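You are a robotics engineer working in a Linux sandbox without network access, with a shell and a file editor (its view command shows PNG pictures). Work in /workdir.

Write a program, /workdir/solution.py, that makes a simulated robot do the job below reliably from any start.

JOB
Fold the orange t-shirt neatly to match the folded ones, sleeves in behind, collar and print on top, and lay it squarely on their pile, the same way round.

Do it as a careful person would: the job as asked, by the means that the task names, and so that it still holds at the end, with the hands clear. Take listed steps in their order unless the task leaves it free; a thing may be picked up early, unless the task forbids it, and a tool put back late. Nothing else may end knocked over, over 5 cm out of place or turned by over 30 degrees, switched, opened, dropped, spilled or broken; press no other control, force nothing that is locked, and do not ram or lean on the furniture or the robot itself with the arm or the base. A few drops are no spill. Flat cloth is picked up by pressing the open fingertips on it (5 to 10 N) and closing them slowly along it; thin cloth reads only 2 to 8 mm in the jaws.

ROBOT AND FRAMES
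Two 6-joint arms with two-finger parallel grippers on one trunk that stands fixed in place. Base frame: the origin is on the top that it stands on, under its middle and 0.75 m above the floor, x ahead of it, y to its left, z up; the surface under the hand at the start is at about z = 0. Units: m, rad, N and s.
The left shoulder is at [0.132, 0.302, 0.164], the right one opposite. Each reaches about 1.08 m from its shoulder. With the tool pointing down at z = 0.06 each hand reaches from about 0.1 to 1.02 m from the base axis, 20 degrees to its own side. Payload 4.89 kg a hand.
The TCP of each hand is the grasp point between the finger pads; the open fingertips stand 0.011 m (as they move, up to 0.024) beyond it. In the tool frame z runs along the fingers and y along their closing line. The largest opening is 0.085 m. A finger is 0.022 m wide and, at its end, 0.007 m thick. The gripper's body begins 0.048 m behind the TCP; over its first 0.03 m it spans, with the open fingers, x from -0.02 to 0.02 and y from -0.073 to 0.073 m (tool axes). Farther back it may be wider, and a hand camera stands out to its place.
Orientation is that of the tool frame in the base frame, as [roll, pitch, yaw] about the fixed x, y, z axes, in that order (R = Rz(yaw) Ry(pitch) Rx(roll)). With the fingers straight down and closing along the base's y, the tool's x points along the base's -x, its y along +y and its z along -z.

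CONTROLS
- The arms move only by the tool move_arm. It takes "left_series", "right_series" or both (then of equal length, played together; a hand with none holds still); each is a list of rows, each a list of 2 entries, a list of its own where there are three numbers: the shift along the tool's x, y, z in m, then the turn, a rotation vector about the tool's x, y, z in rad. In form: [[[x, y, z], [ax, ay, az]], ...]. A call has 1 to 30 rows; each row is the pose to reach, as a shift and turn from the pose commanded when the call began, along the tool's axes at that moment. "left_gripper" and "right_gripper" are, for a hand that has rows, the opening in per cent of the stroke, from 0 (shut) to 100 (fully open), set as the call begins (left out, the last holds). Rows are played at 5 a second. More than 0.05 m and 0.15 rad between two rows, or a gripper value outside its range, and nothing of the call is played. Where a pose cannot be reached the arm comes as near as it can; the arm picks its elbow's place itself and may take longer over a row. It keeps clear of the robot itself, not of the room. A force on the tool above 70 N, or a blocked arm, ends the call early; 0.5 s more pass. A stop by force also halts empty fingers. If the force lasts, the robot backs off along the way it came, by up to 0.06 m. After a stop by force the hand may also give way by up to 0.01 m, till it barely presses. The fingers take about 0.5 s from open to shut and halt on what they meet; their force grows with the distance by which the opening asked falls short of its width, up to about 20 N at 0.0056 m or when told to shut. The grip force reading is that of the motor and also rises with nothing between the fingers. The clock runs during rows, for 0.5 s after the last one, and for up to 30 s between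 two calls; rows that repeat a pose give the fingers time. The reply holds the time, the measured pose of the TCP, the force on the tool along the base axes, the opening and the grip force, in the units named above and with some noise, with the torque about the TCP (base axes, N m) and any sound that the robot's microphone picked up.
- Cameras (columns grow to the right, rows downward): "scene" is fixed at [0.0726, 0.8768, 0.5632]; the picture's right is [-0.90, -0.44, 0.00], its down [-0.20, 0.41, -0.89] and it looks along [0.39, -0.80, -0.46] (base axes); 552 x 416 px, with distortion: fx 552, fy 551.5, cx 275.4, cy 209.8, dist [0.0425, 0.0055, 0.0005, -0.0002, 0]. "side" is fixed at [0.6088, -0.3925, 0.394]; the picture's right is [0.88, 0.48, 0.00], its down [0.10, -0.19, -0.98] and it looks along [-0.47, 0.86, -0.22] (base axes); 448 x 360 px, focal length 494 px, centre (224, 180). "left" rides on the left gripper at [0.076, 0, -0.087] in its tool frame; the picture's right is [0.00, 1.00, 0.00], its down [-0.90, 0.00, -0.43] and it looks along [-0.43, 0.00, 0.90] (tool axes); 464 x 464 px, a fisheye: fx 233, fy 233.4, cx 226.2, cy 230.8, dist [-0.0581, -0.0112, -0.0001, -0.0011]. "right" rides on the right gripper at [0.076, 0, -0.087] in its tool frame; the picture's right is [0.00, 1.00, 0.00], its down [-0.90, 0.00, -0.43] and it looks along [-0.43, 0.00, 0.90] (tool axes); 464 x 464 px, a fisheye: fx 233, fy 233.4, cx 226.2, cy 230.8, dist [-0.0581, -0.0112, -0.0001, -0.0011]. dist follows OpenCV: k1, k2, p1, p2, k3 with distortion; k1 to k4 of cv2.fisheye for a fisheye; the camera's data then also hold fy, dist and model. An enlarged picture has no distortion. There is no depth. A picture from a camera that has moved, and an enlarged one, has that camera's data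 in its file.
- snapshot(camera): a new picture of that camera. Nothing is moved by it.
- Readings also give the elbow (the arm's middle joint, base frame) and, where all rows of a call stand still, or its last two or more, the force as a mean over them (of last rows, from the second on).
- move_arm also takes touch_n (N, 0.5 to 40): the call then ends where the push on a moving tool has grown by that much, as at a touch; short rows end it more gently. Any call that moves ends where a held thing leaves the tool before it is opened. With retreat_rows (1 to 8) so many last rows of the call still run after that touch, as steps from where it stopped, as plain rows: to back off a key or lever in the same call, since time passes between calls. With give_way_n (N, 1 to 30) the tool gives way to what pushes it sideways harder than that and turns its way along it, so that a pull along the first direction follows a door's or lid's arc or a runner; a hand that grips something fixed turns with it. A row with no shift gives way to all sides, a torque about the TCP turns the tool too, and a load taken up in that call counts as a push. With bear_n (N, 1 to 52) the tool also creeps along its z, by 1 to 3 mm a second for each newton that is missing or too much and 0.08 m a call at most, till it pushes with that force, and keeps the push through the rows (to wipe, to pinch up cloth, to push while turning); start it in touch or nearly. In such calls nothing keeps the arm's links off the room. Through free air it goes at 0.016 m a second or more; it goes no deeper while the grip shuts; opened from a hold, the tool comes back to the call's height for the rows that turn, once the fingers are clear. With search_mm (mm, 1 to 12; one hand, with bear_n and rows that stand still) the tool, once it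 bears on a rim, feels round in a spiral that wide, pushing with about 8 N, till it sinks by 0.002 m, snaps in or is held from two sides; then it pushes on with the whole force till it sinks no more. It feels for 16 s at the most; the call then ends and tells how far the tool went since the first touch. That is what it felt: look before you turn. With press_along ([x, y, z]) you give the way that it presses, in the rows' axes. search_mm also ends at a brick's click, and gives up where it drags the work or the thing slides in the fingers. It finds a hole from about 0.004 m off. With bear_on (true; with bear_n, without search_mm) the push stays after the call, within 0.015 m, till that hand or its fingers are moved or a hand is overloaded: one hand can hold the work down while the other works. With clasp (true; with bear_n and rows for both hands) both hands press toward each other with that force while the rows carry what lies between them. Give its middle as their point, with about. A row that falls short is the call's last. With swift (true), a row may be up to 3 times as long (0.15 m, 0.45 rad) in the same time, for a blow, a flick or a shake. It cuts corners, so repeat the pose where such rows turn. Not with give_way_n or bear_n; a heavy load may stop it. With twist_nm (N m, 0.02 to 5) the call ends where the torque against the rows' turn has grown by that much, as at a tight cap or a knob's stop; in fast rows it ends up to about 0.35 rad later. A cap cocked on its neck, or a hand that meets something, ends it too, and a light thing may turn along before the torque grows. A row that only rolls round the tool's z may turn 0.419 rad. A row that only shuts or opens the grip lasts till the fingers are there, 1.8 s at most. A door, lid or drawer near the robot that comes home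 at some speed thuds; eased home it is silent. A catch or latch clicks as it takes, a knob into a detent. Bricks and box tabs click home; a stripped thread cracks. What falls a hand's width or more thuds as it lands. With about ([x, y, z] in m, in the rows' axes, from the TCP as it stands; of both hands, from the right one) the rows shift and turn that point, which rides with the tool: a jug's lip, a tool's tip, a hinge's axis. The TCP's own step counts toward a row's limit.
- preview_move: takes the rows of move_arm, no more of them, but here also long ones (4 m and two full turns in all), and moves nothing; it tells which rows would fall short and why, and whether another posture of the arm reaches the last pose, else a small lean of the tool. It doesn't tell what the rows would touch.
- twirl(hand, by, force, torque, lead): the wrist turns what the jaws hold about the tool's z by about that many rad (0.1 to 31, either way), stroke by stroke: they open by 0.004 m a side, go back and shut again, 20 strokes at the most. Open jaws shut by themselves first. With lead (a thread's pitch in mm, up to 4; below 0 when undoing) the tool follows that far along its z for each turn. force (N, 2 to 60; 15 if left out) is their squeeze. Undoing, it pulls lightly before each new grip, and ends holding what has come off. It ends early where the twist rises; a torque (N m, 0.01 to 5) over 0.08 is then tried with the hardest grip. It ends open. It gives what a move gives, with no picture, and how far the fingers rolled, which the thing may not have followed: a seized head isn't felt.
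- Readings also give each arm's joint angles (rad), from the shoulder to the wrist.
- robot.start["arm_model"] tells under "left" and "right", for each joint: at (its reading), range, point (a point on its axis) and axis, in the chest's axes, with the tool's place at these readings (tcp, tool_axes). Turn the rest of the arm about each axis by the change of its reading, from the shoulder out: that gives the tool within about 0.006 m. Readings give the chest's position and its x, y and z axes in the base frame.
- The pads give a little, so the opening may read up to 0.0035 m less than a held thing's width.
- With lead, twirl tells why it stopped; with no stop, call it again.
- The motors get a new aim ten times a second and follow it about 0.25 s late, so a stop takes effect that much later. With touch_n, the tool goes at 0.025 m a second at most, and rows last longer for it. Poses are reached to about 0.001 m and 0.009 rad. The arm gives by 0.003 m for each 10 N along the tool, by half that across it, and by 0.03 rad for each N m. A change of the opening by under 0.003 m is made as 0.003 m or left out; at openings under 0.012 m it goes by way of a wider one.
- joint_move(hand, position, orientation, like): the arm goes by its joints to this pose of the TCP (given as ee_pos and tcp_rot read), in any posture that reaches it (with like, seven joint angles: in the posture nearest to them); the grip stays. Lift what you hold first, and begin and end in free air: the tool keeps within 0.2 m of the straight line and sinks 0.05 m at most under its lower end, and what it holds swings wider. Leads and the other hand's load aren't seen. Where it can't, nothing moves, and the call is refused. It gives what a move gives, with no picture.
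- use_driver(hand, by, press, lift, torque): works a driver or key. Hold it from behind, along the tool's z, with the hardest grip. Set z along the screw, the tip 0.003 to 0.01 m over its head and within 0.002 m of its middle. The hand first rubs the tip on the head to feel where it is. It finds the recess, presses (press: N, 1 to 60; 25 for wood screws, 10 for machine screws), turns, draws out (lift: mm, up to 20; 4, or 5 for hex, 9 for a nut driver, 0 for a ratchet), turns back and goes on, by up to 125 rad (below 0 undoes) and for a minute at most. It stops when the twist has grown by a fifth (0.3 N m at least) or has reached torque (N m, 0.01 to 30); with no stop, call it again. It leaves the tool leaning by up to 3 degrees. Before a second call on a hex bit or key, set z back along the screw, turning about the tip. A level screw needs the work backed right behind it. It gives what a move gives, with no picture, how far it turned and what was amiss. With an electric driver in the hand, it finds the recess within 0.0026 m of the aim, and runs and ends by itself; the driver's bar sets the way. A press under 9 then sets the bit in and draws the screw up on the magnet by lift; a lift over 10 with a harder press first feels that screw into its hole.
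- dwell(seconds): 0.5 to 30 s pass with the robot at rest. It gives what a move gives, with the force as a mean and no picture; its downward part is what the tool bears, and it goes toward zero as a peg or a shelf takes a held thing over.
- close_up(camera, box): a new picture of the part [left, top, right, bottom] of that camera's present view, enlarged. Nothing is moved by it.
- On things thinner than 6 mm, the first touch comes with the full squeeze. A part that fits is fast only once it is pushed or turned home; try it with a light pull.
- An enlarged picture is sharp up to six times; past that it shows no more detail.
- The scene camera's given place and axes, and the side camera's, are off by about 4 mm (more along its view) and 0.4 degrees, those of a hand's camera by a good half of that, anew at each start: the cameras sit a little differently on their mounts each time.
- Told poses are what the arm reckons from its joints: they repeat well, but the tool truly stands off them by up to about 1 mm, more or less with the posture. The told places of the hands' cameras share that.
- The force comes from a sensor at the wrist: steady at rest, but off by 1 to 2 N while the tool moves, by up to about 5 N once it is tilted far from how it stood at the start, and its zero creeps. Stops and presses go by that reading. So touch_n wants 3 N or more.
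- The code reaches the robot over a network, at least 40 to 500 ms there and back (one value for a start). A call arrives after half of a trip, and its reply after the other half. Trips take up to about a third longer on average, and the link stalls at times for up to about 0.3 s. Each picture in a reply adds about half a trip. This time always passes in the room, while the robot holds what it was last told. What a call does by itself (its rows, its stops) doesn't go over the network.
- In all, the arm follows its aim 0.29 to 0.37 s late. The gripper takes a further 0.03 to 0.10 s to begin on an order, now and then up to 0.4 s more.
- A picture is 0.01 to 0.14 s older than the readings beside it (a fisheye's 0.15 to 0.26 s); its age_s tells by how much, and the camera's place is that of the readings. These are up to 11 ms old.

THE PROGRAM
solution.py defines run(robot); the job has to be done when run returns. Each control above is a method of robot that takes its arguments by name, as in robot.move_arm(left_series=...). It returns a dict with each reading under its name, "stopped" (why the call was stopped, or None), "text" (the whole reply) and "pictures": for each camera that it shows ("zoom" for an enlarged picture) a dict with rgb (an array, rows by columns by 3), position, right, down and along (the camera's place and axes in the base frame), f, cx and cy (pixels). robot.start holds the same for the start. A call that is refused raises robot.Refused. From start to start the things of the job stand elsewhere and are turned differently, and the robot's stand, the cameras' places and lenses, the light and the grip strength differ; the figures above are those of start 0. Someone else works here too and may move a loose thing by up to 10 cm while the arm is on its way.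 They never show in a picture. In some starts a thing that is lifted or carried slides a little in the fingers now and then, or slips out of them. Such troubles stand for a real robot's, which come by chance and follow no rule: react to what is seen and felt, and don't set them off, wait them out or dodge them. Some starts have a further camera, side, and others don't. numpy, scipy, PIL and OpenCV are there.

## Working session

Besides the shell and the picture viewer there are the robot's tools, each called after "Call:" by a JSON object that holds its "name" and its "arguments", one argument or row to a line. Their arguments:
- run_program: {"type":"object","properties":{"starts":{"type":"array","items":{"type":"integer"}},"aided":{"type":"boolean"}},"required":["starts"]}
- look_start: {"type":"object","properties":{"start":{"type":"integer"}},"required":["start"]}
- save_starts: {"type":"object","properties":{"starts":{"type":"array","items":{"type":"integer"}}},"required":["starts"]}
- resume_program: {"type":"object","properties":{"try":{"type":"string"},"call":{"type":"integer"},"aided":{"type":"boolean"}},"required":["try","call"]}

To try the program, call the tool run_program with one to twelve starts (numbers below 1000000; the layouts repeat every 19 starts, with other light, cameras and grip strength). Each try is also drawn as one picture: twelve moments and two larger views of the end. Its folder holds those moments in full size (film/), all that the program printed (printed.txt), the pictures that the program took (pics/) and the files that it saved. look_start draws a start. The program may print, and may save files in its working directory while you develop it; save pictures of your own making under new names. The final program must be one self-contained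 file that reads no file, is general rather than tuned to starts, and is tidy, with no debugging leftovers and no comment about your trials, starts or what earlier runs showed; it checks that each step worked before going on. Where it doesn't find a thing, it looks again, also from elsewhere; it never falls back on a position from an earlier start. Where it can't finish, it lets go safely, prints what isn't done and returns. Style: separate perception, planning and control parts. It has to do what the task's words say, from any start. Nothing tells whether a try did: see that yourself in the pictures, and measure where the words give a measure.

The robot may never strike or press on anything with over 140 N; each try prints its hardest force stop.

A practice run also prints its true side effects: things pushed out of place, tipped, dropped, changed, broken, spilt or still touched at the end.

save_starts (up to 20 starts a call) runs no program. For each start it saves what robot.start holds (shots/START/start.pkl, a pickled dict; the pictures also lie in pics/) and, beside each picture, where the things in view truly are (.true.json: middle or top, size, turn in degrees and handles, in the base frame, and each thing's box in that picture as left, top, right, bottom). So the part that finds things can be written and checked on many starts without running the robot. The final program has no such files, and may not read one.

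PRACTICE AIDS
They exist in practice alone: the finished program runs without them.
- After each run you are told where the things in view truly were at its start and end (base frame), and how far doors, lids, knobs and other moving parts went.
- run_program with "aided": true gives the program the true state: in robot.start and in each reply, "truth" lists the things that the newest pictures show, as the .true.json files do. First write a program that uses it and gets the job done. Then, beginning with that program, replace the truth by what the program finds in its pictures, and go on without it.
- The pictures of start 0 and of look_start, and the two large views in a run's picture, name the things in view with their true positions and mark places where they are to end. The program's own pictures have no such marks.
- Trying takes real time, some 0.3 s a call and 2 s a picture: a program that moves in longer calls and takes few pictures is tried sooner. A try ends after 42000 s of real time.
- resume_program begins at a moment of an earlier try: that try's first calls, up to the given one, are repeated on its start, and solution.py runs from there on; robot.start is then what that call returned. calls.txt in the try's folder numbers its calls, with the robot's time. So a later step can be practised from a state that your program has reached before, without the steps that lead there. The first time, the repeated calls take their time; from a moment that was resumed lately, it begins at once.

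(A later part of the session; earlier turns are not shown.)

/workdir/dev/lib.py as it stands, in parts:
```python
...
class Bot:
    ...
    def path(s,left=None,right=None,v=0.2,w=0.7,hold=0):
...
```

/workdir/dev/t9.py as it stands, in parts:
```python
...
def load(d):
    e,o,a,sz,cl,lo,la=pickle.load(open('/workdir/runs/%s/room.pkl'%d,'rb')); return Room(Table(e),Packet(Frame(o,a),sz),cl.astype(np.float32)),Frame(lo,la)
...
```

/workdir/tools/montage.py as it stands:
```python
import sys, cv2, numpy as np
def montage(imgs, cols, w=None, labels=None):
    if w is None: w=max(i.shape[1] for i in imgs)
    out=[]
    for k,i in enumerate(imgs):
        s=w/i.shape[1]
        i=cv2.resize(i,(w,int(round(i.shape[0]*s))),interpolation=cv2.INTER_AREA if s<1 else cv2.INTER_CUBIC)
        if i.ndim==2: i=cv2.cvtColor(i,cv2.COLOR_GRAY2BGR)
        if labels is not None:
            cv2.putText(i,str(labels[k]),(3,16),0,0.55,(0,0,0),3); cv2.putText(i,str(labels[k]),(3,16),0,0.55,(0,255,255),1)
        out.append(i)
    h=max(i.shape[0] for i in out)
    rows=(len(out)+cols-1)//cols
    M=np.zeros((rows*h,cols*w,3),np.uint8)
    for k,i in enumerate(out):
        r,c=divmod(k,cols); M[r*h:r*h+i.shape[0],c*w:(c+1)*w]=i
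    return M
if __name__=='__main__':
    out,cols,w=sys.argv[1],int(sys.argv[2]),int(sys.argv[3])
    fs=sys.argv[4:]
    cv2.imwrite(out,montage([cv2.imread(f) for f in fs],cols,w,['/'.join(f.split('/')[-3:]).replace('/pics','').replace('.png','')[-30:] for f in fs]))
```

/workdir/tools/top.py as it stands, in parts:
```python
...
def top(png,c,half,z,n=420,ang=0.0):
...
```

```bash
cd /workdir; for s in 91 105 85 112 98; do echo == $s; awk '/STEP plan_half/{f=1} /STEP plan_tow/{f=0} f' runs/020_start$s/log.txt | grep -v '^  view' | cut -c1-230; done; tail -25 runs/020_start98/log.txt | cut -c1-200
```

```text
== 91
STEP plan_half_fold after #63 t=154
CARRY cost 0.5 gap 0.027 cpu 0.8 r [0.251, -0.136] yaw 131 lean [0.0, 0.0] l [0.164, -0.013] yaw -49 lean [0.0, 0.0]
  #64 t=159.3 (14s) n=14 left_gripper=47.1 l [0.164, -0.012, 0.116] o=0.0400 F=[0.0, -0.4, 0.2] r [0.249, -0.133, 0.115] o=0.0400 F=[0.4, -0.1, 0.5] 
  #66 t=161.4 (35s) n=3 left_gripper=47.1 l [0.165, -0.012, 0.026] o=0.0405 F=[-0.6, 1.7, 10.0] r [0.249, -0.132, 0.026] o=0.0405 F=[-0.3, 0.9, 7.6] 
  #67 t=162.4 (52s) n=1 left_gripper=0.0 l [0.165, -0.013, 0.028] o=0.0027 F=[0.4, 0.3, 8.0] r [0.249, -0.132, 0.028] o=0.0008 F=[1.0, 2.1, 7.6] 
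  #68 t=166.9 (205s) n=18 l [0.457, 0.244, 0.046] o=0.0027 F=[0.2, 1.0, -0.9] r [0.566, 0.141, 0.042] o=0.0000 F=[0.5, -0.6, -1.4] 
  #69 t=171.6 (194s) n=19 l [0.164, -0.012, 0.03] o=0.0027 F=[-0.1, -0.2, 1.0] r [0.25, -0.137, 0.028] o=0.0000 F=[0.0, -0.1, 3.0] 
  #70 t=172.8 (59s) n=1 left_gripper=25.9 l [0.164, -0.012, 0.03] o=0.0220 F=[-0.4, -0.1, 0.6] r [0.25, -0.137, 0.028] o=0.0220 F=[-0.8, -0.7, 3.0] 
  #71 t=174.3 (37s) n=3 l [0.149, -0.026, 0.13] o=0.0220 F=[-0.1, 0.2, -0.7] r [0.236, -0.151, 0.127] o=0.0220 F=[0.1, -0.2, 0.0] 
  #72 t=177.3 (7s) n=10 left_gripper=58.8 l [0.411, 0.001, 0.294] o=0.0500 F=[-0.3, -0.1, -0.4] r [0.215, -0.191, 0.417] o=0.0500 F=[-0.1, 0.1, -0.1] 
FOUND v08 #73 c=[0.346, 0.045] area=0.078 span=0.450 unseen=0.00 white=0
TRUTH c [0.343, 0.039, 0.008] own [[0.47, 0.209, 0.019], [0.544, 0.127, 0.013], [0.394, -0.062, 0.001], [0.263, -0.033, 0.013]] neck [0.207, -0.098, 0.004] open 0.53 top 0.034
PACKET None
FIT (1, -1) [0.502, 0.196] -136.8 misfit 0.024
STEP plan_half_fold after #73 t=177
CARRY cost 0.3 gap 0.019 cpu 0.7 r [0.254, -0.139] yaw 133 lean [0.0, 0.0] l [0.162, -0.02] yaw -47 lean [0.0, 0.0]
  #74 t=181.1 (9s) n=9 left_gripper=47.1 l [0.162, -0.02, 0.116] o=0.0400 F=[-0.3, 0.0, 0.4] r [0.252, -0.137, 0.116] o=0.0400 F=[0.1, 0.1, 0.5] 
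  #76 t=182.9 (25s) n=3 left_gripper=47.1 l [0.162, -0.02, 0.026] o=0.0400 F=[-2.1, 1.5, 8.2] r [0.252, -0.135, 0.027] o=0.0400 F=[-0.6, 0.3, 7.0] 
  #77 t=183.9 (48s) n=1 left_gripper=0.0 l [0.163, -0.021, 0.029] o=0.0027 F=[2.3, 0.5, 8.5] r [0.253, -0.135, 0.029] o=0.0067 F=[1.0, 0.0, 7.9] 
  #78 t=188.4 (199s) n=18 l [0.427, 0.228, 0.045] o=0.0027 F=[0.7, 0.9, -0.4] r [0.539, 0.128, 0.042] o=0.0035 F=[1.0, -0.1, -0.8] 
  #79 t=189.6 (54s) n=1 left_gripper=25.9 l [0.427, 0.228, 0.045] o=0.0215 F=[0.6, 1.0, -1.0] r [0.539, 0.128, 0.042] o=0.0215 F=[0.7, -0.4, -1.0] 
  #80 t=191.1 (57s) n=3 l [0.442, 0.242, 0.146] o=0.0215 F=[0.2, 0.5, -0.9] r [0.554, 0.14, 0.142] o=0.0215 F=[0.6, -0.1, -0.6] 
  #81 t=195.2 (29s) n=15 left_gripper=58.8 l [0.471, 0.073, 0.284] o=0.0495 F=[0.2, 0.4, 0.1] r [0.216, -0.013, 0.419] o=0.0495 F=[0.5, 0.3, -0.1] 
FOUND v09 #82 c=[0.427, 0.12] area=0.043 span=0.275 unseen=0.00 white=1501
TRUTH c [0.425, 0.12, 0.015] own [[0.462, 0.199, 0.011], [0.531, 0.12, 0.007], [0.494, 0.005, 0.001], [0.449, 0.158, 0.009]] neck [0.486, 0.15, 0.023] open 0.29 top 0.056
PACKET ([0.427, 0.119], 133.6, [0.22, 0.195])
  #83 t=199.8 (13s) n=15 left_gripper=58.8 l [0.471, 0.072, 0.42] o=0.0495 F=[0.6, -0.1, -0.7] r [-0.264, -0.072, 0.345] o=0.0495 F=[0.6, -0.5, 0.4] 
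FOUND v10 #84 c=[-0.197, -0.054] area=0.037 span=0.253 unseen=0.00 white=1683
TRUTH c [0.425, 0.12, 0.015] own [[0.462, 0.199, 0.011], [0.531, 0.12, 0.007], [0.494, 0.005, 0.001], [0.449, 0.158, 0.009]] neck [0.486, 0.15, 0.023] open 0.29 top 0.056
PILE {'centre': [-0.198, -0.056, 0.031]}
PILE {'centre': [-0.197, -0.065, 0.01]}
PACKET ([-0.198, -0.053], -53.9, [0.21, 0.176])
== 105
STEP plan_half_fold after #63 t=150
CARRY cost 0.5 gap 0.020 cpu 0.7 r [0.261, -0.196] yaw 129 lean [0.0, 0.0] l [0.167, -0.079] yaw -51 lean [0.0, 0.0]
  #64 t=154.8 (14s) n=14 left_gripper=47.1 l [0.166, -0.078, 0.115] o=0.0396 F=[-0.2, -0.1, 0.4] r [0.258, -0.194, 0.115] o=0.0404 F=[0.1, -0.3, 0.0] 
  #66 t=156.7 (32s) n=3 left_gripper=47.1 l [0.166, -0.079, 0.026] o=0.0404 F=[-0.8, 1.6, 9.4] r [0.258, -0.194, 0.026] o=0.0412 F=[0.6, -0.5, 7.2] 
  #67 t=158.4 (100s) n=1 left_gripper=0.0 l [0.167, -0.079, 0.028] o=0.0028 F=[0.5, 0.4, 8.2] r [0.259, -0.193, 0.028] o=0.0056 F=[0.5, 1.7, 8.4] 
  #68 t=159.8 (77s) n=18 l [0.19, -0.059, 0.118] o=0.0028 F=[0.1, 0.2, -0.2] r [0.283, -0.174, 0.118] o=0.0000 F=[0.3, 0.3, -0.4] STOP stopped in row 4 (right hand): the held thing left the tool; the commanded pose is now the meas
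  #69 t=161.5 (68s) n=4 l [0.166, -0.079, 0.03] o=0.0028 F=[0.3, -0.5, 1.6] r [0.26, -0.196, 0.031] o=0.0000 F=[0.1, 0.2, 0.2] 
  #70 t=162.8 (55s) n=1 left_gripper=25.9 l [0.166, -0.079, 0.03] o=0.0216 F=[0.1, -0.1, 0.5] r [0.26, -0.196, 0.031] o=0.0220 F=[-0.2, 0.0, 0.5] 
  #71 t=164.2 (40s) n=3 l [0.151, -0.092, 0.13] o=0.0216 F=[0.2, 0.0, -0.3] r [0.245, -0.209, 0.13] o=0.0220 F=[0.4, 0.1, -0.8] 
  #72 t=167.2 (8s) n=10 left_gripper=58.8 l [0.103, 0.047, 0.42] o=0.0496 F=[0.3, -0.1, -0.2] r [0.331, 0.045, 0.301] o=0.0500 F=[-0.1, -0.2, -0.4] 
FOUND v08 #73 c=[0.354, -0.016] area=0.076 span=0.452 unseen=0.00 white=0
TRUTH c [0.336, -0.021, 0.008] own [[0.487, 0.134, 0.017], [0.532, 0.089, 0.018], [0.27, -0.106, 0.028], [0.209, -0.07, 0.009]] neck [0.186, -0.14, 0.002] open 0.52 top 0.036
PACKET None
FIT (1, -1) [0.521, 0.112] -142.9 misfit 0.012
STEP plan_half_fold after #73 t=167
CARRY cost 0.4 gap 0.023 cpu 0.7 r [0.238, -0.196] yaw 127 lean [0.0, 0.0] l [0.16, -0.067] yaw -53 lean [0.06, -0.08]
  #74 t=171.0 (10s) n=9 left_gripper=47.1 l [0.16, -0.067, 0.116] o=0.0396 F=[0.0, 0.1, 0.1] r [0.238, -0.196, 0.117] o=0.0400 F=[0.2, 0.5, 0.0] 
  #76 t=172.9 (27s) n=3 left_gripper=47.1 l [0.16, -0.067, 0.027] o=0.0400 F=[-0.2, 0.4, 5.6] r [0.238, -0.195, 0.026] o=0.0404 F=[0.5, -1.1, 5.3] 
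  #77 t=174.6 (82s) n=1 left_gripper=0.0 l [0.16, -0.067, 0.029] o=0.0032 F=[1.2, 0.6, 4.2] r [0.239, -0.195, 0.028] o=0.0040 F=[1.5, 0.1, 5.9] 
  #78 t=179.0 (206s) n=18 l [0.447, 0.152, 0.043] o=0.0032 F=[1.1, -0.6, 1.2] r [0.55, 0.041, 0.043] o=0.0036 F=[0.8, 2.0, 0.1] 
  #79 t=180.3 (58s) n=1 left_gripper=25.9 l [0.446, 0.151, 0.042] o=0.0220 F=[0.9, -0.4, 0.2] r [0.55, 0.041, 0.043] o=0.0216 F=[0.7, 1.7, -0.5] 
  #80 t=181.8 (55s) n=3 l [0.463, 0.164, 0.142] o=0.0220 F=[0.0, -0.2, -0.2] r [0.567, 0.053, 0.143] o=0.0216 F=[0.5, 0.9, -0.5] 
  #81 t=186.1 (16s) n=16 left_gripper=58.8 l [0.482, -0.004, 0.305] o=0.0500 F=[0.2, -0.3, -0.1] r [0.216, 0.003, 0.421] o=0.0496 F=[0.6, 0.3, -0.7] 
FOUND v09 #82 c=[0.431, 0.042] area=0.040 span=0.277 unseen=0.00 white=1375
TRUTH c [0.431, 0.046, 0.015] own [[0.478, 0.108, 0.013], [0.519, 0.067, 0.009], [0.503, 0.018, 0.008], [0.451, 0.093, 0.03]] neck [0.517, 0.109, 0.005] open 0.28 top 0.048
PACKET ([0.43, 0.045], 37.4, [0.208, 0.192])
  #83 t=191.0 (10s) n=16 left_gripper=58.8 l [0.484, -0.004, 0.417] o=0.0500 F=[0.5, 0.0, 0.0] r [-0.245, -0.025, 0.356] o=0.0496 F=[-0.1, -0.2, -0.4] 
FOUND v10 #84 c=[-0.21, -0.076] area=0.037 span=0.254 unseen=0.00 white=1245
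TRUTH c [0.431, 0.046, 0.015] own [[0.478, 0.108, 0.013], [0.519, 0.067, 0.009], [0.503, 0.018, 0.008], [0.451, 0.093, 0.03]] neck [0.517, 0.109, 0.005] open 0.28 top 0.048
PILE {'centre': [-0.207, -0.076, 0.031]}
PILE {'centre': [-0.195, -0.076, 0.01]}
PACKET ([-0.211, -0.076], -31.3, [0.21, 0.176])
== 85
STEP plan_half_fold after #63 t=153
CARRY cost 0.2 gap 0.031 cpu 0.6 r [0.278, -0.201] yaw 133 lean [0.0, 0.0] l [0.179, -0.088] yaw -47 lean [0.0, 0.0]
  #64 t=158.0 (11s) n=14 left_gripper=47.1 l [0.179, -0.088, 0.114] o=0.0400 F=[-0.2, 0.1, 0.4] r [0.278, -0.202, 0.115] o=0.0403 F=[0.7, -0.3, 0.4] 
  #66 t=159.9 (27s) n=3 left_gripper=47.1 l [0.179, -0.088, 0.025] o=0.0403 F=[-1.4, 1.7, 9.2] r [0.279, -0.201, 0.025] o=0.0409 F=[-0.2, 0.4, 7.1] 
  #67 t=161.6 (86s) n=1 left_gripper=0.0 l [0.18, -0.088, 0.027] o=0.0000 F=[2.3, 2.0, 8.9] r [0.28, -0.201, 0.028] o=0.0023 F=[1.7, 0.2, 8.3] 
  #68 t=163.3 (76s) n=1 left_gripper=47.1 l [0.179, -0.087, 0.045] o=0.0400 F=[-0.2, 0.0, -0.5] 
  #69 t=164.6 (60s) n=2 left_gripper=47.1 l [0.179, -0.088, 0.025] o=0.0403 F=[-0.5, 1.2, 8.7] 
  #70 t=166.4 (98s) n=1 left_gripper=0.0 l [0.18, -0.088, 0.027] o=0.0043 F=[2.5, 1.7, 8.4] 
  #71 t=170.9 (216s) n=18 l [0.461, 0.179, 0.043] o=0.0023 F=[0.7, 1.1, 1.5] r [0.569, 0.073, 0.044] o=0.0020 F=[-0.2, 0.0, 2.1] 
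  #72 t=172.2 (48s) n=1 left_gripper=25.9 l [0.461, 0.179, 0.043] o=0.0223 F=[0.6, 1.6, 1.4] r [0.569, 0.073, 0.044] o=0.0220 F=[-0.1, -0.4, 1.9] 
  #73 t=173.7 (53s) n=3 l [0.476, 0.192, 0.144] o=0.0223 F=[0.3, 0.7, 0.3] r [0.584, 0.086, 0.144] o=0.0220 F=[0.3, -0.1, 0.2] 
  #74 t=177.8 (14s) n=15 left_gripper=58.8 l [0.501, 0.015, 0.288] o=0.0505 F=[-0.4, 0.3, 0.1] r [0.233, 0.018, 0.419] o=0.0499 F=[1.2, 0.0, 0.3] 
FOUND v08 #75 c=[0.452, 0.065] area=0.038 span=0.262 unseen=0.00 white=1333
TRUTH c [0.451, 0.064, 0.017] own [[0.469, 0.143, 0.01], [0.524, 0.099, 0.019], [0.481, 0.017, 0.009], [0.434, 0.131, 0.021]] neck [0.526, 0.129, 0.002] open 0.26 top 0.055
PACKET ([0.452, 0.066], 42.0, [0.205, 0.185])
  #76 t=182.7 (13s) n=16 left_gripper=58.8 l [0.5, 0.015, 0.418] o=0.0505 F=[0.6, -0.5, 0.3] r [-0.252, -0.02, 0.369] o=0.0499 F=[1.3, -0.5, -0.2] 
FOUND v09 #77 c=[-0.217, -0.06] area=0.037 span=0.255 unseen=0.00 white=1834
TRUTH c [0.451, 0.064, 0.017] own [[0.469, 0.143, 0.01], [0.524, 0.099, 0.019], [0.481, 0.017, 0.009], [0.434, 0.131, 0.021]] neck [0.526, 0.129, 0.002] open 0.26 top 0.055
PILE {'centre': [-0.215, -0.064, 0.031]}
PILE {'centre': [-0.206, -0.065, 0.01]}
PACKET ([-0.218, -0.06], -25.5, [0.209, 0.176])
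== 112
STEP plan_half_fold after #69 t=161
CARRY cost 2.4 gap 0.015 cpu 2.0 r [0.202, -0.179] yaw 134 lean [0.14, -0.14] l [0.098, -0.071] yaw -26 lean [0.27, -0.13]
  #70 t=167.1 (16s) n=15 left_gripper=47.1 l [0.098, -0.07, 0.115] o=0.0400 F=[-0.5, -0.9, 1.4] r [0.202, -0.179, 0.114] o=0.0400 F=[-0.3, 0.3, 0.0] 
  #72 t=168.7 (26s) n=3 left_gripper=47.1 l [0.098, -0.071, 0.028] o=0.0403 F=[-1.5, -0.2, 12.4] r [0.202, -0.178, 0.027] o=0.0403 F=[-0.4, 1.4, 9.7] 
  #73 t=169.7 (43s) n=1 left_gripper=0.0 l [0.099, -0.071, 0.029] o=0.0016 F=[2.1, 1.3, 11.3] r [0.204, -0.178, 0.029] o=0.0019 F=[1.6, 3.2, 10.5] 
  #74 t=174.2 (201s) n=19 l [0.386, 0.205, 0.043] o=0.0016 F=[0.6, -1.2, 1.3] r [0.49, 0.095, 0.043] o=0.0016 F=[0.1, 0.0, 0.9] 
  #75 t=175.5 (64s) n=1 left_gripper=25.9 l [0.386, 0.205, 0.043] o=0.0216 F=[0.7, -1.1, 1.1] r [0.49, 0.096, 0.044] o=0.0216 F=[-0.2, 0.2, 0.8] 
  #76 t=176.8 (64s) n=3 l [0.4, 0.218, 0.143] o=0.0216 F=[0.1, -0.6, 0.4] r [0.504, 0.109, 0.143] o=0.0216 F=[-0.1, 0.0, -0.4] 
  #77 t=180.2 (30s) n=13 left_gripper=58.8 l [0.437, 0.052, 0.286] o=0.0496 F=[0.1, -0.1, 0.4] r [0.336, -0.198, 0.418] o=0.0496 F=[-0.2, 0.5, -0.6] 
FOUND v08 #78 c=[0.371, 0.082] area=0.039 span=0.260 unseen=0.00 white=1048
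TRUTH c [0.367, 0.077, 0.015] own [[0.407, 0.17, 0.016], [0.441, 0.131, 0.015], [0.388, -0.034, 0.008], [0.312, 0.146, 0.011]] neck [0.435, 0.149, 0.017] open 0.26 top 0.053
PACKET ([0.372, 0.083], 42.1, [0.199, 0.193])
  #79 t=185.6 (14s) n=20 left_gripper=58.8 l [0.437, 0.054, 0.419] o=0.0496 F=[1.2, -0.9, 0.3] r [-0.346, -0.065, 0.317] o=0.0496 F=[-0.3, 0.4, -0.4] 
FOUND v09 #80 c=[-0.275, -0.048] area=0.038 span=0.256 unseen=0.00 white=1159
TRUTH c [0.367, 0.077, 0.015] own [[0.407, 0.17, 0.016], [0.441, 0.131, 0.015], [0.388, -0.034, 0.008], [0.312, 0.146, 0.011]] neck [0.435, 0.149, 0.017] open 0.26 top 0.053
PILE {'centre': [-0.269, -0.053, 0.031]}
PILE {'centre': [-0.26, -0.054, 0.01]}
PACKET ([-0.276, -0.048], -25.6, [0.211, 0.177])
== 98
  #50 t=118.3 (99s) n=1 left_gripper=25.9 l [0.522, 0.142, 0.035] o=0.0221 F=[1.0, -1.8, -0.5] r [0.303, -0.031, 0.036] o=0.0221 F=[-0.1, 1.0, 2.3] 
  #51 t=119.5 (62s) n=3 l [0.507, 0.156, 0.135] o=0.0221 F=[0.1, -1.3, -0.7] r [0.287, -0.018, 0.135] o=0.0221 F=[-0.3, 0.9, 0.3] 
  view right [0.29, 0.09, 0.33, 2.29, 0.05, 0.05] cpu 0.1
  #52 t=122.1 (21s) n=9 left_gripper=58.8 l [0.576, 0.19, 0.419] o=0.0499 F=[-0.3, -0.4, -0.7] r [0.289, 0.09, 0.33] o=0.0499 F=[-0.1, -0.4, -0.4] 
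FOUND v06 #53 c=[0.326, 0.062] area=0.103 span=0.514 unseen=0.00 white=84
TRUTH c [0.323, 0.042, 0.007] own [[0.39, 0.287, 0.002], [0.509, 0.174, 0.011], [0.336, -0.029, 0.012], [0.109, 0.088, 0.003]] neck [0.215, -0.125, 0.002] open 0.67 top 0.039
FIT (1,) [0.507, 0.188] -136.9 misfit 0.018
STEP plan_side_fold after #53 t=122
CARRY cost 0.0 gap 0.053 cpu 0.1 l [0.254, -0.194] yaw 43 lean [0.0, 0.0]
  transit cpu 0.7
  #54 t=129.1 (19s) n=27 left_gripper=41.2 l [0.254, -0.194, 0.116] o=0.0348 F=[-0.5, -0.1, 0.1] r [0.42, 0.147, 0.418] o=0.0353 F=[-0.1, 0.1, 0.5] 
  #56 t=130.6 (22s) n=3 left_gripper=41.2 l [0.254, -0.194, 0.024] o=0.0348 F=[-0.5, 0.3, 2.1] 
  #57 t=131.4 (39s) n=1 bear_n=6.0 l [0.254, -0.194, 0.024] o=0.0353 F=[-1.0, 0.2, 4.5] 
  #58 t=132.3 (30s) n=1 left_gripper=0.0 l [0.254, -0.194, 0.024] o=0.0000 F=[-0.5, -0.2, -0.1] 
  #59 t=133.7 (12s) n=1 left_gripper=41.2 l [0.254, -0.193, 0.044] o=0.0348 F=[-0.2, -0.2, -0.3] 
  #60 t=134.7 (18s) n=2 left_gripper=41.2 l [0.254, -0.193, 0.024] o=0.0353 F=[-0.1, 0.1, 2.5] 
  #61 t=135.6 (34s) n=1 bear_n=8.0 l [0.254, -0.194, 0.024] o=0.0353 F=[-1.1, 0.7, 7.2] 
  #62 t=137.0 (50s) n=1 left_gripper=0.0 l [0.254, -0.193, 0.024] o=0.0000 F=[-1.1, 1.1, 2.6] 
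  #63 t=138.4 (30s) n=1 left_gripper=41.2 l [0.254, -0.193, 0.043] o=0.0348 F=[-0.1, -0.7, -0.7] 
  #64 t=139.5 (20s) n=2 left_gripper=41.2 l [0.255, -0.194, 0.024] o=0.0353 F=[-0.5, 1.0, 6.1] 
  #65 t=140.9 (61s) n=1 left_gripper=0.0 l [0.254, -0.194, 0.025] o=0.0000 F=[-1.5, 1.2, 5.1] 
  #66 t=143.2 (94s) n=1 left_gripper=41.2 l [0.254, -0.194, 0.026] o=0.0348 F=[-0.5, -0.6, -0.5] 
  #67 t=144.3 (26s) n=2 l [0.255, -0.194, 0.113] o=0.0348 F=[0.0, -0.3, -0.5] 
TROUBLE in grasp : the fingers came up empty
  #68 t=145.1 (4s) n=1 l [0.255, -0.194, 0.157] o=0.0348 F=[-0.4, -0.4, -0.8] r [0.42, 0.147, 0.419] o=0.0353 F=[-0.6, 0.0, 0.3] 
```

```bash
cd /workdir; ls runs/019_start0 dev; head -c 2500 runs/019_start0/log.txt; echo; cat dev/t7.py; cat dev/t9.py; cat dev/ed.py; cat dev/mock.py; cat build.sh
```

```text
dev:
__pycache__
arm.py
cal.py
e11.py
e14.py
ed.py
lib.py
mock.py
rooms.pkl
survey.py
t1.py
t10.py
t11.py
t2.py
t3.py
t4.py
t5.py
t6.py
t7.py
t8.py
t9.py
v1.py
wrap.py

runs/019_start0:
cal.pkl
calls.txt
film
film.png
log.txt
pics
printed.txt
solution.py
Mon Dec 28 10:36:30 2026

exec(open('/workdir/dev/t6.py').read().split("if __name__=='__main__':\n  for i in map")[0])
LEAST_GAP=-1
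def why(c,table):
    B={h:arm_balls(h,p) for h,p in c.paths.items()}; out=[]
    for h,(b,sl) in B.items():
        arm=b[:,ARM_BALLS]; R=BALL_RADII[ARM_BALLS]
        for n,g in (('post',post_gap(arm)-R),('win',table.window_gap(arm)-R),('slack',sl[:,None]),('own',ball_gap(b[:,WRIST_BALLS],BALL_RADII[WRIST_BALLS],b[:,NEAR_BALLS],BERTH_RADII[NEAR_BALLS])[:,None])):
            k,j=np.unravel_index(g.argmin(),g.shape)
            if g.min()<0.018: out.append('%s %s %.3f k%d/%d b%d'%(h[0],n,g.min(),k,len(g),j+7))
    if len(B)==2:
        d=length(B['left'][0][:,:,None]-B['right'][0][:,None])-BERTH_RADII[:,None]-BERTH_RADII
        if d.min()<0.018: out.append('apart %.3f k%d b%d b%d'%(d.min(),*np.unravel_index(d.argmin(),d.shape)))
    return out
if __name__=='__main__':
  for i in map(int,sys.argv[2:]):
    room=room_of(i); lane=plan_lane(room); print(i,lane.origin.round(3),round(np.degrees(lane.angle))); poses={'left':np.array([0.36,0.36,0.42,0,0,0]),'right':np.array([0.3,0.04,0.42,0,0,0])}
    for name,m in moves(i,room,lane):
        if name in sys.argv[1].split(','):
            c=plan_carry(m,poses,room.table); print('  ',name,''.join(h[0] for h in c.paths),'%.1f'%c.cost,[round(np.degrees(wrap(p[1,3]-lane.angle))) for p in c.paths.values()],why(c,room.table))
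exec(open('/workdir/dev/t7.py').read().split("if __name__=='__main__':\n  for i in map")[0])
import pickle
np.set_printoptions(precision=3,suppress=True,linewidth=170)
def load(d):
    e,o,a,sz,cl,lo,la=pickle.load(open('/workdir/runs/%s/room.pkl'%d,'rb')); return Room(Table(e),Packet(Frame(o,a),sz),cl.astype(np.float32)),Frame(lo,la)
poses={'left':np.array([0.36,0.36,0.42,0,0,0]),'right':np.array([0.3,0.04,0.42,0,0,0])}
def near(L,R,n=4):
    a,b=arm_balls('left',L)[0],arm_balls('right',R)[0]; d=length(a[:,None]-b)-BALL_RADII[:,None]-BALL_RADII
    return [(int(i),int(j),round(float(d[i,j]),3)) for i,j in zip(*np.unravel_index(np.argsort(d,axis=None)[:n],d.shape))]
if __name__=='__main__':
    room,lane=load('018_start69'); print(lane)
    c=plan_carry(plan_hem_lift(np.array([(0.5,0.35),(0.235,0.2)]),lane),poses,room.table)
    for k in(-4,-3,-2,-1): print(c.paths['left'][k],c.paths['right'][k],near(c.paths['left'][k],c.paths['right'][k]))
    print(near(c.paths['left'][-3],c.paths['right'][-2]),near(c.paths['left'][-2],c.paths['right'][-3]))
    L=np.array([0.46,-0.098,0.036,np.radians(37),-0.08,-0.06]);R=np.array([0.567,-0.007,0.052,np.radians(37),0.24,0.18]); print('73',near(L,R))
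    room,lane=load('018_start72'); R=np.array([0.422,-0.174,0.084,np.radians(-45),-0.07,0.07]); b=arm_balls('right',R)[0]
    n,d,_=[e for e in room.table.edges if e[2]][0]
    for i in range(14,36): print(i,b[i],'beyond edge %.3f'%(b[i,:2]@n-d+BALL_RADII[i]),'along %.3f'%(b[i,:2]@unit(heading(n)+QUARTER)),'gap %.3f'%(room.table.window_gap(b[i])-BALL_RADII[i]))
H,V,P,C='/workdir/src/0_head.py','/workdir/src/1_perception.py','/workdir/src/2_planning.py','/workdir/src/3_control.py'
def sub(f,a,b):
    s=open(f).read(); assert s.count(a)==1,(a,s.count(a)); open(f,'w').write(s.replace(a,b))
def block(f,first,until,new):
    s=open(f).read(); assert s.count(first)==1,(first,s.count(first)); i=s.index(first); j=s.index(until,i+1) if until else len(s); open(f,'w').write(s[:i]+new+s[j:])
import sys,os,pickle,numpy as np,cv2,time
from scipy.spatial.transform import Rotation as Rot
i=int(sys.argv[1]); SLIP=[int(x) for x in sys.argv[2:]]
os.makedirs('/tmp/mock_start%d'%i,exist_ok=True); os.chdir('/tmp/mock_start%d'%i)
S={}; exec(open('/workdir/solution.py').read(),S)
start=pickle.load(open('/workdir/shots/%d/start.pkl'%i,'rb')); edges,po,pa,ps,cl,hc=pickle.load(open('/workdir/dev/rooms.pkl','rb'))[i]
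MAP,Frame=S['MAP'],S['Frame']; T=S['Table'](edges)
class Mock:
    class Refused(Exception): pass
    def __init__(s):
        s.start=start; s.t=0; s.stage=0; s.o={h:0.085 for h in('left','right')}; s.shut=0; s.nc=0
        s.p={h:np.array(start[h+'_ee_pos']) for h in s.o}; s.R={h:Rot.from_euler('xyz',start[h+'_tcp_rot']).as_matrix() for h in s.o}; s.yaw={h:0. for h in s.o}
    def reply(s,stopped=None):
        r={'t':s.t,'text':'','stopped':stopped}
        for h in s.o:
            r|={h+'_ee_pos':s.p[h].tolist(),h+'_tcp_rot':Rot.from_matrix(s.R[h]).as_euler('xyz').tolist(),h+'_opening':s.o[h],h+'_force':[0,0,0],h+'_joint angles':[0]*6+[S['SIDE'][h]*s.yaw[h]]}
        return r
    def move_arm(s,**k):
        stop=None; hs=[h for h in s.o if h+'_series' in k]; n=len(k[hs[0]+'_series']); assert 1<=n<=30
        if s.shut and n>6:
            s.nc+=1
            if s.nc in SLIP: n=n//2; stop='the held thing left the tool'
        if 'touch_n' in k: n=max(1,n-1); stop='the force on the tool changed by as much as was asked'
        for h in hs:
            rows=np.array(k[h+'_series']); a=np.concatenate([np.zeros((1,2,3)),rows]); assert np.isfinite(a).all()
            assert np.linalg.norm(np.diff(a[:,0],axis=0),axis=1).max()<=(0.15 if k.get('swift') else 0.05); Rs=Rot.from_rotvec(a[:,1]); assert (Rs[:-1].inv()*Rs[1:]).magnitude().max()<=0.15
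            for j in range(1,n+1):
                y=np.arctan2(*-(s.R[h]@Rs[j].as_matrix())[1::-1,0]); s.yaw[h]+=S['wrap'](y-s.yaw[h])
            s.p[h]=s.p[h]+s.R[h]@rows[n-1,0]; s.R[h]=s.R[h]@Rs[n].as_matrix()
            if h+'_gripper' in k:
                g=k[h+'_gripper']; assert 0<=g<=100; s.o[h]=max(0.003,g*0.00085)
                if g==0: s.shut=1
                elif s.shut==1: s.shut=0; s.stage+=1
                elif s.shut==2: s.shut=0
        if stop and 'left the' in stop: s.o[hs[0]]=0; s.shut=2 if s.stage==5 else 1
        s.t+=0.2*n+0.7; return s.reply(stop)
    def texture(s):
        im=np.zeros((700,700,3),np.uint8)+np.uint8([90,48,25]); im[T.inside(MAP,0.13)>0]=(200,195,195); im[T.inside(MAP)>0]=(128,132,125)
        def poly(F,P,c=(200,85,55)): cv2.fillPoly(im,[np.round((F.to_base(np.array(P,float))-S['MAP_CORNER'])/0.002).astype(np.int32)],c)
        def box(F,a,b,w,c=(200,85,55)): poly(F,[(a,w),(b,w),(b,-w),(a,-w)],c)
        def packet(F): box(F,-0.11,0.11,0.09); box(F,-0.08,0.02,0.03,(240,240,240))
        packet(Frame(po,pa)); L=S['_job'][0].lane; k=s.stage
        up=[(0,0.155),(0.255,0.16),(0.27,0.17),(0.3,0.21),(0.36,0.2),(0.403,0.125),(0.435,0.055)]; fo=[(0,0.088),(0.418,0.088),(0.435,0.055)]
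        def mir(P): return [(a,-b) for a,b in P[::-1]]
        if k==0: F=Frame(hc,1.7); poly(F,0.082*S['unit'](np.arange(20)*np.pi/10)); box(F,0,0.125,0.03)
        if k==1: poly(L,[(0.12,0.11),(0.3,0.08),(0.42,0),(0.3,-0.08),(0.12,-0.11)])
        if k==2: poly(L,[(0.08,0.155),(0.33,0.16),(0.37,0.19),(0.37,-0.19),(0.33,-0.16),(0.08,-0.155)])
        if k==3: poly(L,up+mir(up))
        if k==4: poly(L,fo+mir(up))
        if k==5: poly(L,fo+mir(fo))
        if k==6: packet(Frame(L.to_base((0.105,0)),L.angle+np.pi))
        return im
    def snapshot(s,camera):
        h=camera if camera in s.o else 'left'; c0=start['pictures'][h]; R0=Rot.from_euler('xyz',start[h+'_tcp_rot']).as_matrix(); M=s.R[h]@R0.T; c=dict(c0)
        c['position']=s.p[h]+M@(np.array(c0['position'])-start[h+'_ee_pos'])
        for k in('right','down','along'): c[k]=M@c0[k]
        u,v=np.meshgrid(np.arange(464),np.arange(464)); x,y=(u-c['cx'])/c['f'],(v-c['cy'])/c['fy']; r=np.hypot(x,y)+1e-9
        A=np.linspace(0,1.25,200); a=np.interp(r,A*np.polyval([*c['dist'][::-1],1],A**2),A)
        d=np.dstack([np.sin(a)*x/r,np.sin(a)*y/r,np.cos(a)])@np.array([c['right'],c['down'],c['along']])
        P=c['position'][:2]+d[...,:2]*((0.01-c['position'][2])/np.minimum(d[...,2],-0.01))[...,None]; q=((P-S['MAP_CORNER'])/0.002).astype(np.float32)
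        c['rgb']=cv2.remap(s.texture(),q[...,0],q[...,1],1,borderMode=cv2.BORDER_REPLICATE)
        return s.reply()|{'pictures':{camera:c}}
S['run'](Mock())
#!/bin/bash
# usage: build.sh [dev [extra file]]
cd /workdir; cat src/[0-9]_*.py > solution.py
[ "$1" = dev ] && cat dev/wrap.py $2 >> solution.py
python -c "import ast;ast.parse(open('solution.py').read())"; wc -l solution.py
```

```bash
cd /workdir; grep -h "NOTE" runs/018_*/log.txt runs/020_*/log.txt | sed 's/.*NOTE/NOTE/' | cut -c1-200 | sort | uniq -c | sort -rn | head -20; python3 - <<'E'
import sys; sys.path.insert(0,'tools')
import top,cv2,glob,numpy as np
from montage import montage
d='runs/020_start127'
P=sorted(glob.glob(d+'/pics/*.png'))[-3:]
ims=[top.top(p,(0.42,0.14),0.2,0.012,400) for p in P]+[cv2.imread(P[-1])]
d='runs/020_start98'
P=sorted(glob.glob(d+'/pics/*.png'))[-4:]
ims+=[top.top(p,(0.3,0.0),0.3,0.004,400) for p in P]
cv2.imwrite('viz/a.png',montage(ims,4,480))
E
grep -A3 "FOUND v05" runs/020_start98/log.txt | cut -c1-250; grep CARRY runs/020_start98/log.txt
```

```text
     25 NOTE stops so far: 2
      4 NOTE stops so far: 1
      2 NOTE right hand out of reach, approached as far as the arm can: row 1 (row 1: the arm would meet the robot's body; short by 0.0 m and 0.0 rad)
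      2 NOTE right hand out of reach, approached as far as the arm can: row 1 (row 1: the arm would meet the other arm; short by 0.013 m and 0.0 rad)
      1 NOTE right hand out of reach, approached as far as the arm can: row 2 (row 2: the arm would meet the other arm; short by 0.022 m and 0.035 rad)
      1 NOTE right hand out of reach, approached as far as the arm can: row 1 (row 1: the arm would meet the other arm; short by 0.033 m and 0.0 rad)
      1 NOTE right hand out of reach, approached as far as the arm can: row 1 (row 1: the arm would meet the other arm; short by 0.03 m and 0.0 rad)
      1 NOTE right hand out of reach, approached as far as the arm can: row 1 (row 1: the arm would meet the other arm; short by 0.024 m and 0.0 rad)
      1 NOTE right hand out of reach, approached as far as the arm can: row 1 (row 1: the arm would meet the other arm; short by 0.02 m and 0.052 rad)
      1 NOTE right hand out of reach, approached as far as the arm can: row 1 (row 1: the arm would meet the other arm; short by 0.015 m and 0.0 rad)
      1 NOTE right hand out of reach, approached as far as the arm can: row 1 (row 1: the arm would meet the other arm; short by 0.014 m and 0.035 rad)
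      1 NOTE right hand out of reach, approached as far as the arm can: row 1 (row 1: the arm would meet the other arm; short by 0.007 m and 0.0 rad)
      1 NOTE right hand out of reach, approached as far as the arm can: row 1 (row 1: the arm would meet the other arm; short by 0.006 m and 0.017 rad)
      1 NOTE left hand out of reach, approached as far as the arm can: row 7 (row 7: the arm would meet the robot's body; short by 0.006 m and 0.105 rad)
      1 NOTE left hand out of reach, approached as far as the arm can: row 6 (row 6: the arm would meet the robot's body; short by 0.022 m and 0.052 rad)
      1 NOTE left hand out of reach, approached as far as the arm can: row 4 (row 4: the arm would meet the other arm; short by 0.003 m and 0.07 rad)
      1 NOTE left hand out of reach, approached as far as the arm can: row 2 (row 2: the arm would meet the other arm; short by 0.037 m and 0.0 rad)
      1 NOTE left hand out of reach, approached as far as the arm can: row 2 (row 2: the arm would meet the other arm; short by 0.026 m and 0.0 rad)
      1 NOTE left hand out of reach, approached as far as the arm can: row 18 (row 18: the arm would meet the robot's body; short by 0.007 m and 0.035 rad)
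      1 NOTE left hand out of reach, approached as far as the arm can: row 1 (row 1: the arm would meet the robot's body; short by 0.042 m and 0.07 rad)
FOUND v05 #44 c=[0.346, 0.03] area=0.141 span=0.513 unseen=0.00 white=141
TRUTH c [0.345, 0.019, 0.005] own [[0.382, 0.287, 0.002], [0.602, 0.084, 0.002], [0.399, -0.153, 0.001], [0.105, 0.083, 0.003]] neck [0.212, -0.124, 0.007] open 0.93 top 0.031
FIT () [0.495, 0.187] -132.2 misfit 0.008
STEP plan_side_fold after #44 t=107
CARRY cost 0.1 gap 0.088 cpu 0.1 l [0.36, 0.2] yaw 122 lean [0.0, 0.0]
CARRY cost 2.4 gap 0.031 cpu 1.4 r [0.448, -0.003] yaw -35 lean [-0.08, 0.06] l [0.265, 0.124] yaw -35 lean [0.0, 0.0]
CARRY cost 0.7 gap 0.030 cpu 0.4 r [0.49, 0.051] yaw 41 lean [0.0, 0.0] l [0.314, 0.254] yaw 41 lean [0.0, 0.0]
CARRY cost 1.3 gap 0.025 cpu 0.5 l [0.584, 0.087] yaw 48 lean [0.0, 0.0] r [0.432, -0.149] yaw 138 lean [-0.15, 0.13]
CARRY cost 0.0 gap 0.053 cpu 0.1 l [0.254, -0.194] yaw 43 lean [0.0, 0.0]
```

View /workdir/viz/a.png

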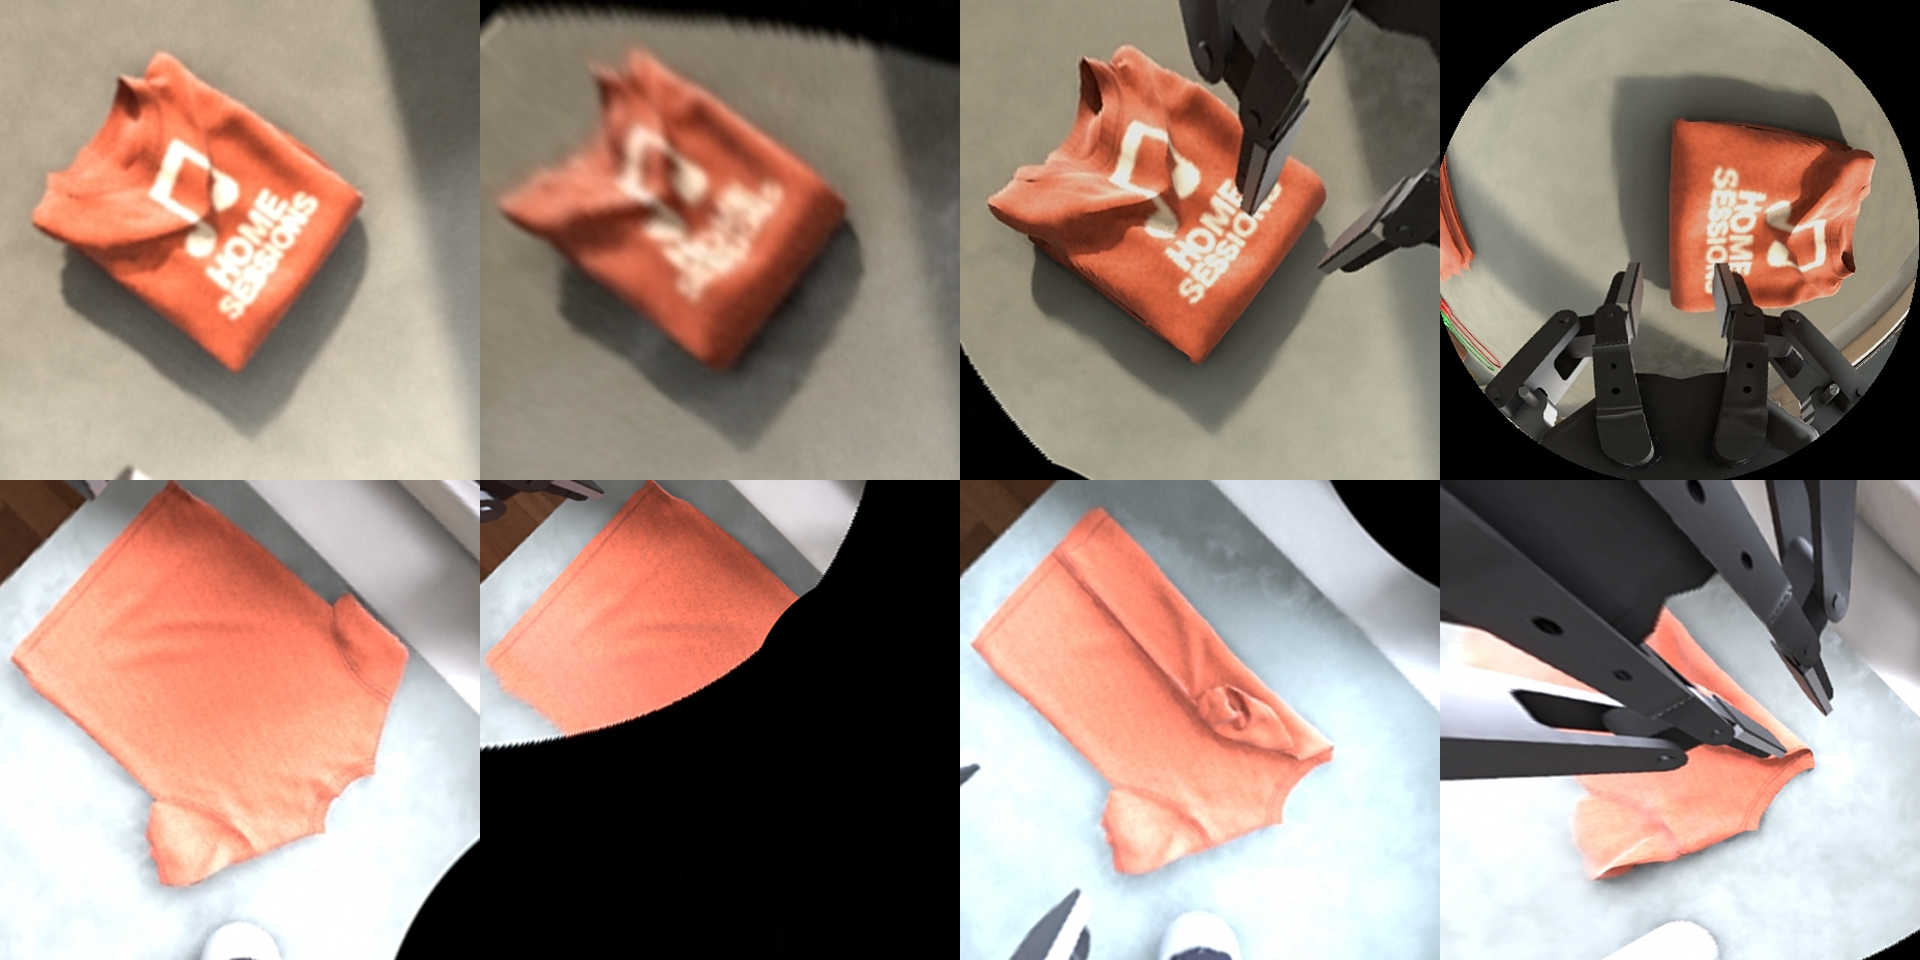

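```bash
cd /workdir; export OMP_NUM_THREADS=1 OPENBLAS_NUM_THREADS=1; cat dev/cal.py; python3 - <<'E'
import pickle
c=pickle.load(open('runs/019_start0/cal.pkl','rb'))
print(type(c),len(c))
for x in (c[:3]+c[-2:] if isinstance(c,list) else list(c.items())[:3]): print(str(x)[-900:]); print()
E
cat dev/t6.py; (python3 dev/t7.py T 0 1 2 3 4 5 6 7 8 9 > /tmp/a.txt &  python3 dev/t7.py T 10 11 12 13 14 15 16 17 18 > /tmp/b.txt; wait); cat /tmp/a.txt /tmp/b.txt
```

```text
def _resume(robot):
    import pickle
    arms=Arms(robot); rng=np.random.default_rng(int(_os.getcwd().split('start')[-1])); table=Table([]); out=[]; t0=_time.time()
    home=np.array([arms.poses[h] for h in HANDS])
    while len(out)<250 and _time.time()-t0<500:
        n=400; c=np.c_[rng.uniform(0.15,0.62,n),rng.uniform(-0.25,0.35,n)]; a=rng.uniform(-0.3,np.pi+0.3,n); d=rng.uniform(0.05,0.16,n); z=rng.choice([0.03,0.1,0.25,0.45],n)
        P=np.zeros((n,2,6)); P[:,0,:2]=c+d[:,None]*unit(a); P[:,1,:2]=c-d[:,None]*unit(a); P[:,:,2]=z[:,None]
        P[:,:,3]=wrap(a[:,None]+QUARTER*rng.integers(0,4,(n,2))); P[:,:,4:]=rng.normal(0,0.15,(n,2,2))
        g=both_gaps(P,table); ok=(g[0]>0.03)&(g[1]>0.03)&(g[2]>-0.005)&(g[2]<0.05)&(np.abs(P[:,:,3])<2.5).all(-1)
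        for p in P[ok][:12]:
            for k in range(30):
                q=p.copy(); q[:,:3]+=rng.normal(0,0.05,(2,3)); q[:,2]=np.abs(q[:,2])
                if both_gaps(q,table).min()>0.06 and both_gaps(np.linspace(home,q,12),table).min()>0.045 and both_gaps(np.linspace(q,p,6),table)[2].argmin()==5: break
            else: continue
            call={}
            for i,h in enumerate(HANDS):
                ax=tool_axes(home[i]); rows=np.array([q[i],p[i]])
                call[h+'_series']=np.stack([(rows[:,:3]-home[i,:3])@ax,Rotation.from_matrix(ax.T@tool_axes(rows)).as_rotvec()],1).tolist()
            try: r=robot.preview_move(**call)
            except Exception as e: continue
            out.append((q,p,r['text']))
    pickle.dump(out,open('cal.pkl','wb')); print(len(out))
<class 'list'> 255
(array([[ 0.68131734,  0.41731872,  0.29428289, -1.58872238,  0.25238554,
        -0.0118591 ],
       [ 0.52819076,  0.32264019,  0.19516036, -0.01792605, -0.1783213 ,
        -0.13560981]]), array([[ 0.7006208 ,  0.34226633,  0.25      , -1.58872238,  0.25238554,
        -0.0118591 ],
       [ 0.45736944,  0.34662733,  0.25      , -0.01792605, -0.1783213 ,
        -0.13560981]]), 'every row is in reach')

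(array([[ 0.54570494,  0.12838702,  0.2607523 ,  0.5726628 ,  0.02052988,
        -0.05359825],
       [ 0.68369243, -0.07144086,  0.28692288, -0.99813353, -0.07213327,
        -0.26023532]]), array([[ 0.54826074,  0.1657657 ,  0.25      ,  0.5726628 ,  0.02052988,
        -0.05359825],
       [ 0.63070734,  0.03788833,  0.25      , -0.99813353, -0.07213327,
        -0.26023532]]), 'every row is in reach')

(array([[ 0.67040689,  0.10873259,  0.02111099,  1.39266879, -0.03094289,
        -0.18673865],
       [ 0.3361118 ,  0.02288464,  0.08424673,  1.39266879,  0.16377738,
         0.1065426 ]]), array([[ 0.59927347,  0.0814525 ,  0.03      ,  1.39266879, -0.03094289,
        -0.18673865],
       [ 0.37892557,  0.121123  ,  0.03      ,  1.39266879,  0.16377738,
         0.1065426 ]]), 'left hand would fall short: row 2 (row 2: the arm would meet the other arm; short by 0.005 m and 0.0 rad; another posture of the arm reaches the last pose)')

(array([[ 0.42546331,  0.27898362,  0.21613683,  0.00734084, -0.14893801,
        -0.00898635],
       [ 0.47250163,  0.00810892,  0.2725503 , -1.56345548,  0.11607711,
        -0.01916528]]), array([[ 0.47662385,  0.21647288,  0.25      ,  0.00734084, -0.14893801,
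        -0.00898635],
       [ 0.47781419,  0.05432244,  0.25      , -1.56345548,  0.11607711,
        -0.01916528]]), 'every row is in reach')

(array([[ 0.25332277, -0.13557381,  0.00095752, -0.90247144,  0.14605686,
         0.11745663],
       [ 0.36246012, -0.27010686,  0.09765867,  0.66832488,  0.10957801,
         0.20088332]]), array([[ 0.27094862, -0.20313721,  0.03      , -0.90247144,  0.14605686,
         0.11745663],
       [ 0.34378364, -0.29538817,  0.03      ,  0.66832488,  0.10957801,
         0.20088332]]), 'every row is in reach')

exec(open('/workdir/dev/t5.py').read().split("if __name__=='__main__':\n  ims=[]\n  for i in range(19):\n    room=")[0])
class C: pass
def moves(i,room,lane):
    s,V=survey(i); heap=min(find_cloths(V('left',HEAP_LEVEL),room.table),key=lambda c:length(c.centre-rooms[i][5]))
    yield 'S1',plan_draw_out(heap,lane,0.09)
    c=C(); c.centre=lane.to_base((0.25,0))
    yield 'S2',plan_corner_lift(lane.to_base([(0.12,0.1),(0.12,-0.11)]),c,lane)
    yield 'S3',plan_hem_lift(lane.to_base([(0.085,0.155),(0.085,-0.15)]),lane)
    for side in(1,-1): yield 'F%d'%side,plan_side_fold([(0.012,side*0.155),(0.315,side*0.205)],lane,side,room.table)
    yield 'H',plan_half_fold([(0.43,0.07),(0.43,-0.07)],lane)
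    yield 'T',plan_tow(Packet(Frame(lane.to_base((0.105,0)),lane.angle+np.pi),np.array([0.225,0.18])),room)
if __name__=='__main__':
  for i in map(int,sys.argv[1:]):
    room=room_of(i); lane=plan_lane(room); poses={'left':np.array([0.36,0.36,0.42,0,0,0]),'right':np.array([0.3,0.04,0.42,0,0,0])}; o=[]
    for name,m in moves(i,room,lane):
        t=time.time()
        try:
            c=plan_carry(m,poses,room.table); o.append('%s:%s c%.1f g%.3f l%.2f (%.0fs)'%(name,''.join(h[0] for h in c.paths),c.cost,c.gap,max(length(p[:,4:]).max() for p in c.paths.values()),time.time()-t))
        except Trouble as e: o.append(name+':FAIL')
    print(i,' | '.join(o))
0 [0.513 0.225] -127
   T l 0.2 [90] []
1 [0.519 0.122] -135
   T r 1.2 [-90] []
2 [0.521 0.119] -136
   T r 0.9 [-90] []
3 [0.52  0.192] -135
   T l 3.1 [90] ['l post 0.018 k30/38 b28']
4 [0.52  0.192] -135
   T l 2.7 [90] []
5 [0.509 0.237] -127
   T l 0.2 [90] []
6 [0.52  0.119] -135
   T r 2.8 [-90] []
7 [0.468 0.105] -142
   T r 0.2 [-90] []
8 [0.521 0.12 ] -137
   T l 3.7 [90] ['l post 0.017 k29/36 b26']
9 [0.518 0.127] -135
   T r 1.3 [-90] []
10 [0.521 0.12 ] -135
   T r 2.6 [-90] []
11 [0.521 0.122] -135
   T r 2.8 [-90] []
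12 [0.388 0.295] -65
   T l 0.1 [90] []
13 [0.509 0.241] -127
   T r 0.2 [90] []
14 [0.517 0.12 ] -136
   T r 2.1 [-90] []
15 [0.517 0.192] -135
   T l 2.6 [90] []
16 [0.523 0.237] -131
   T l 0.0 [90] []
17 [0.469 0.107] -142
   T r 1.2 [-90] []
18 [0.519 0.122] -135
   T r 2.0 [-90] []
```

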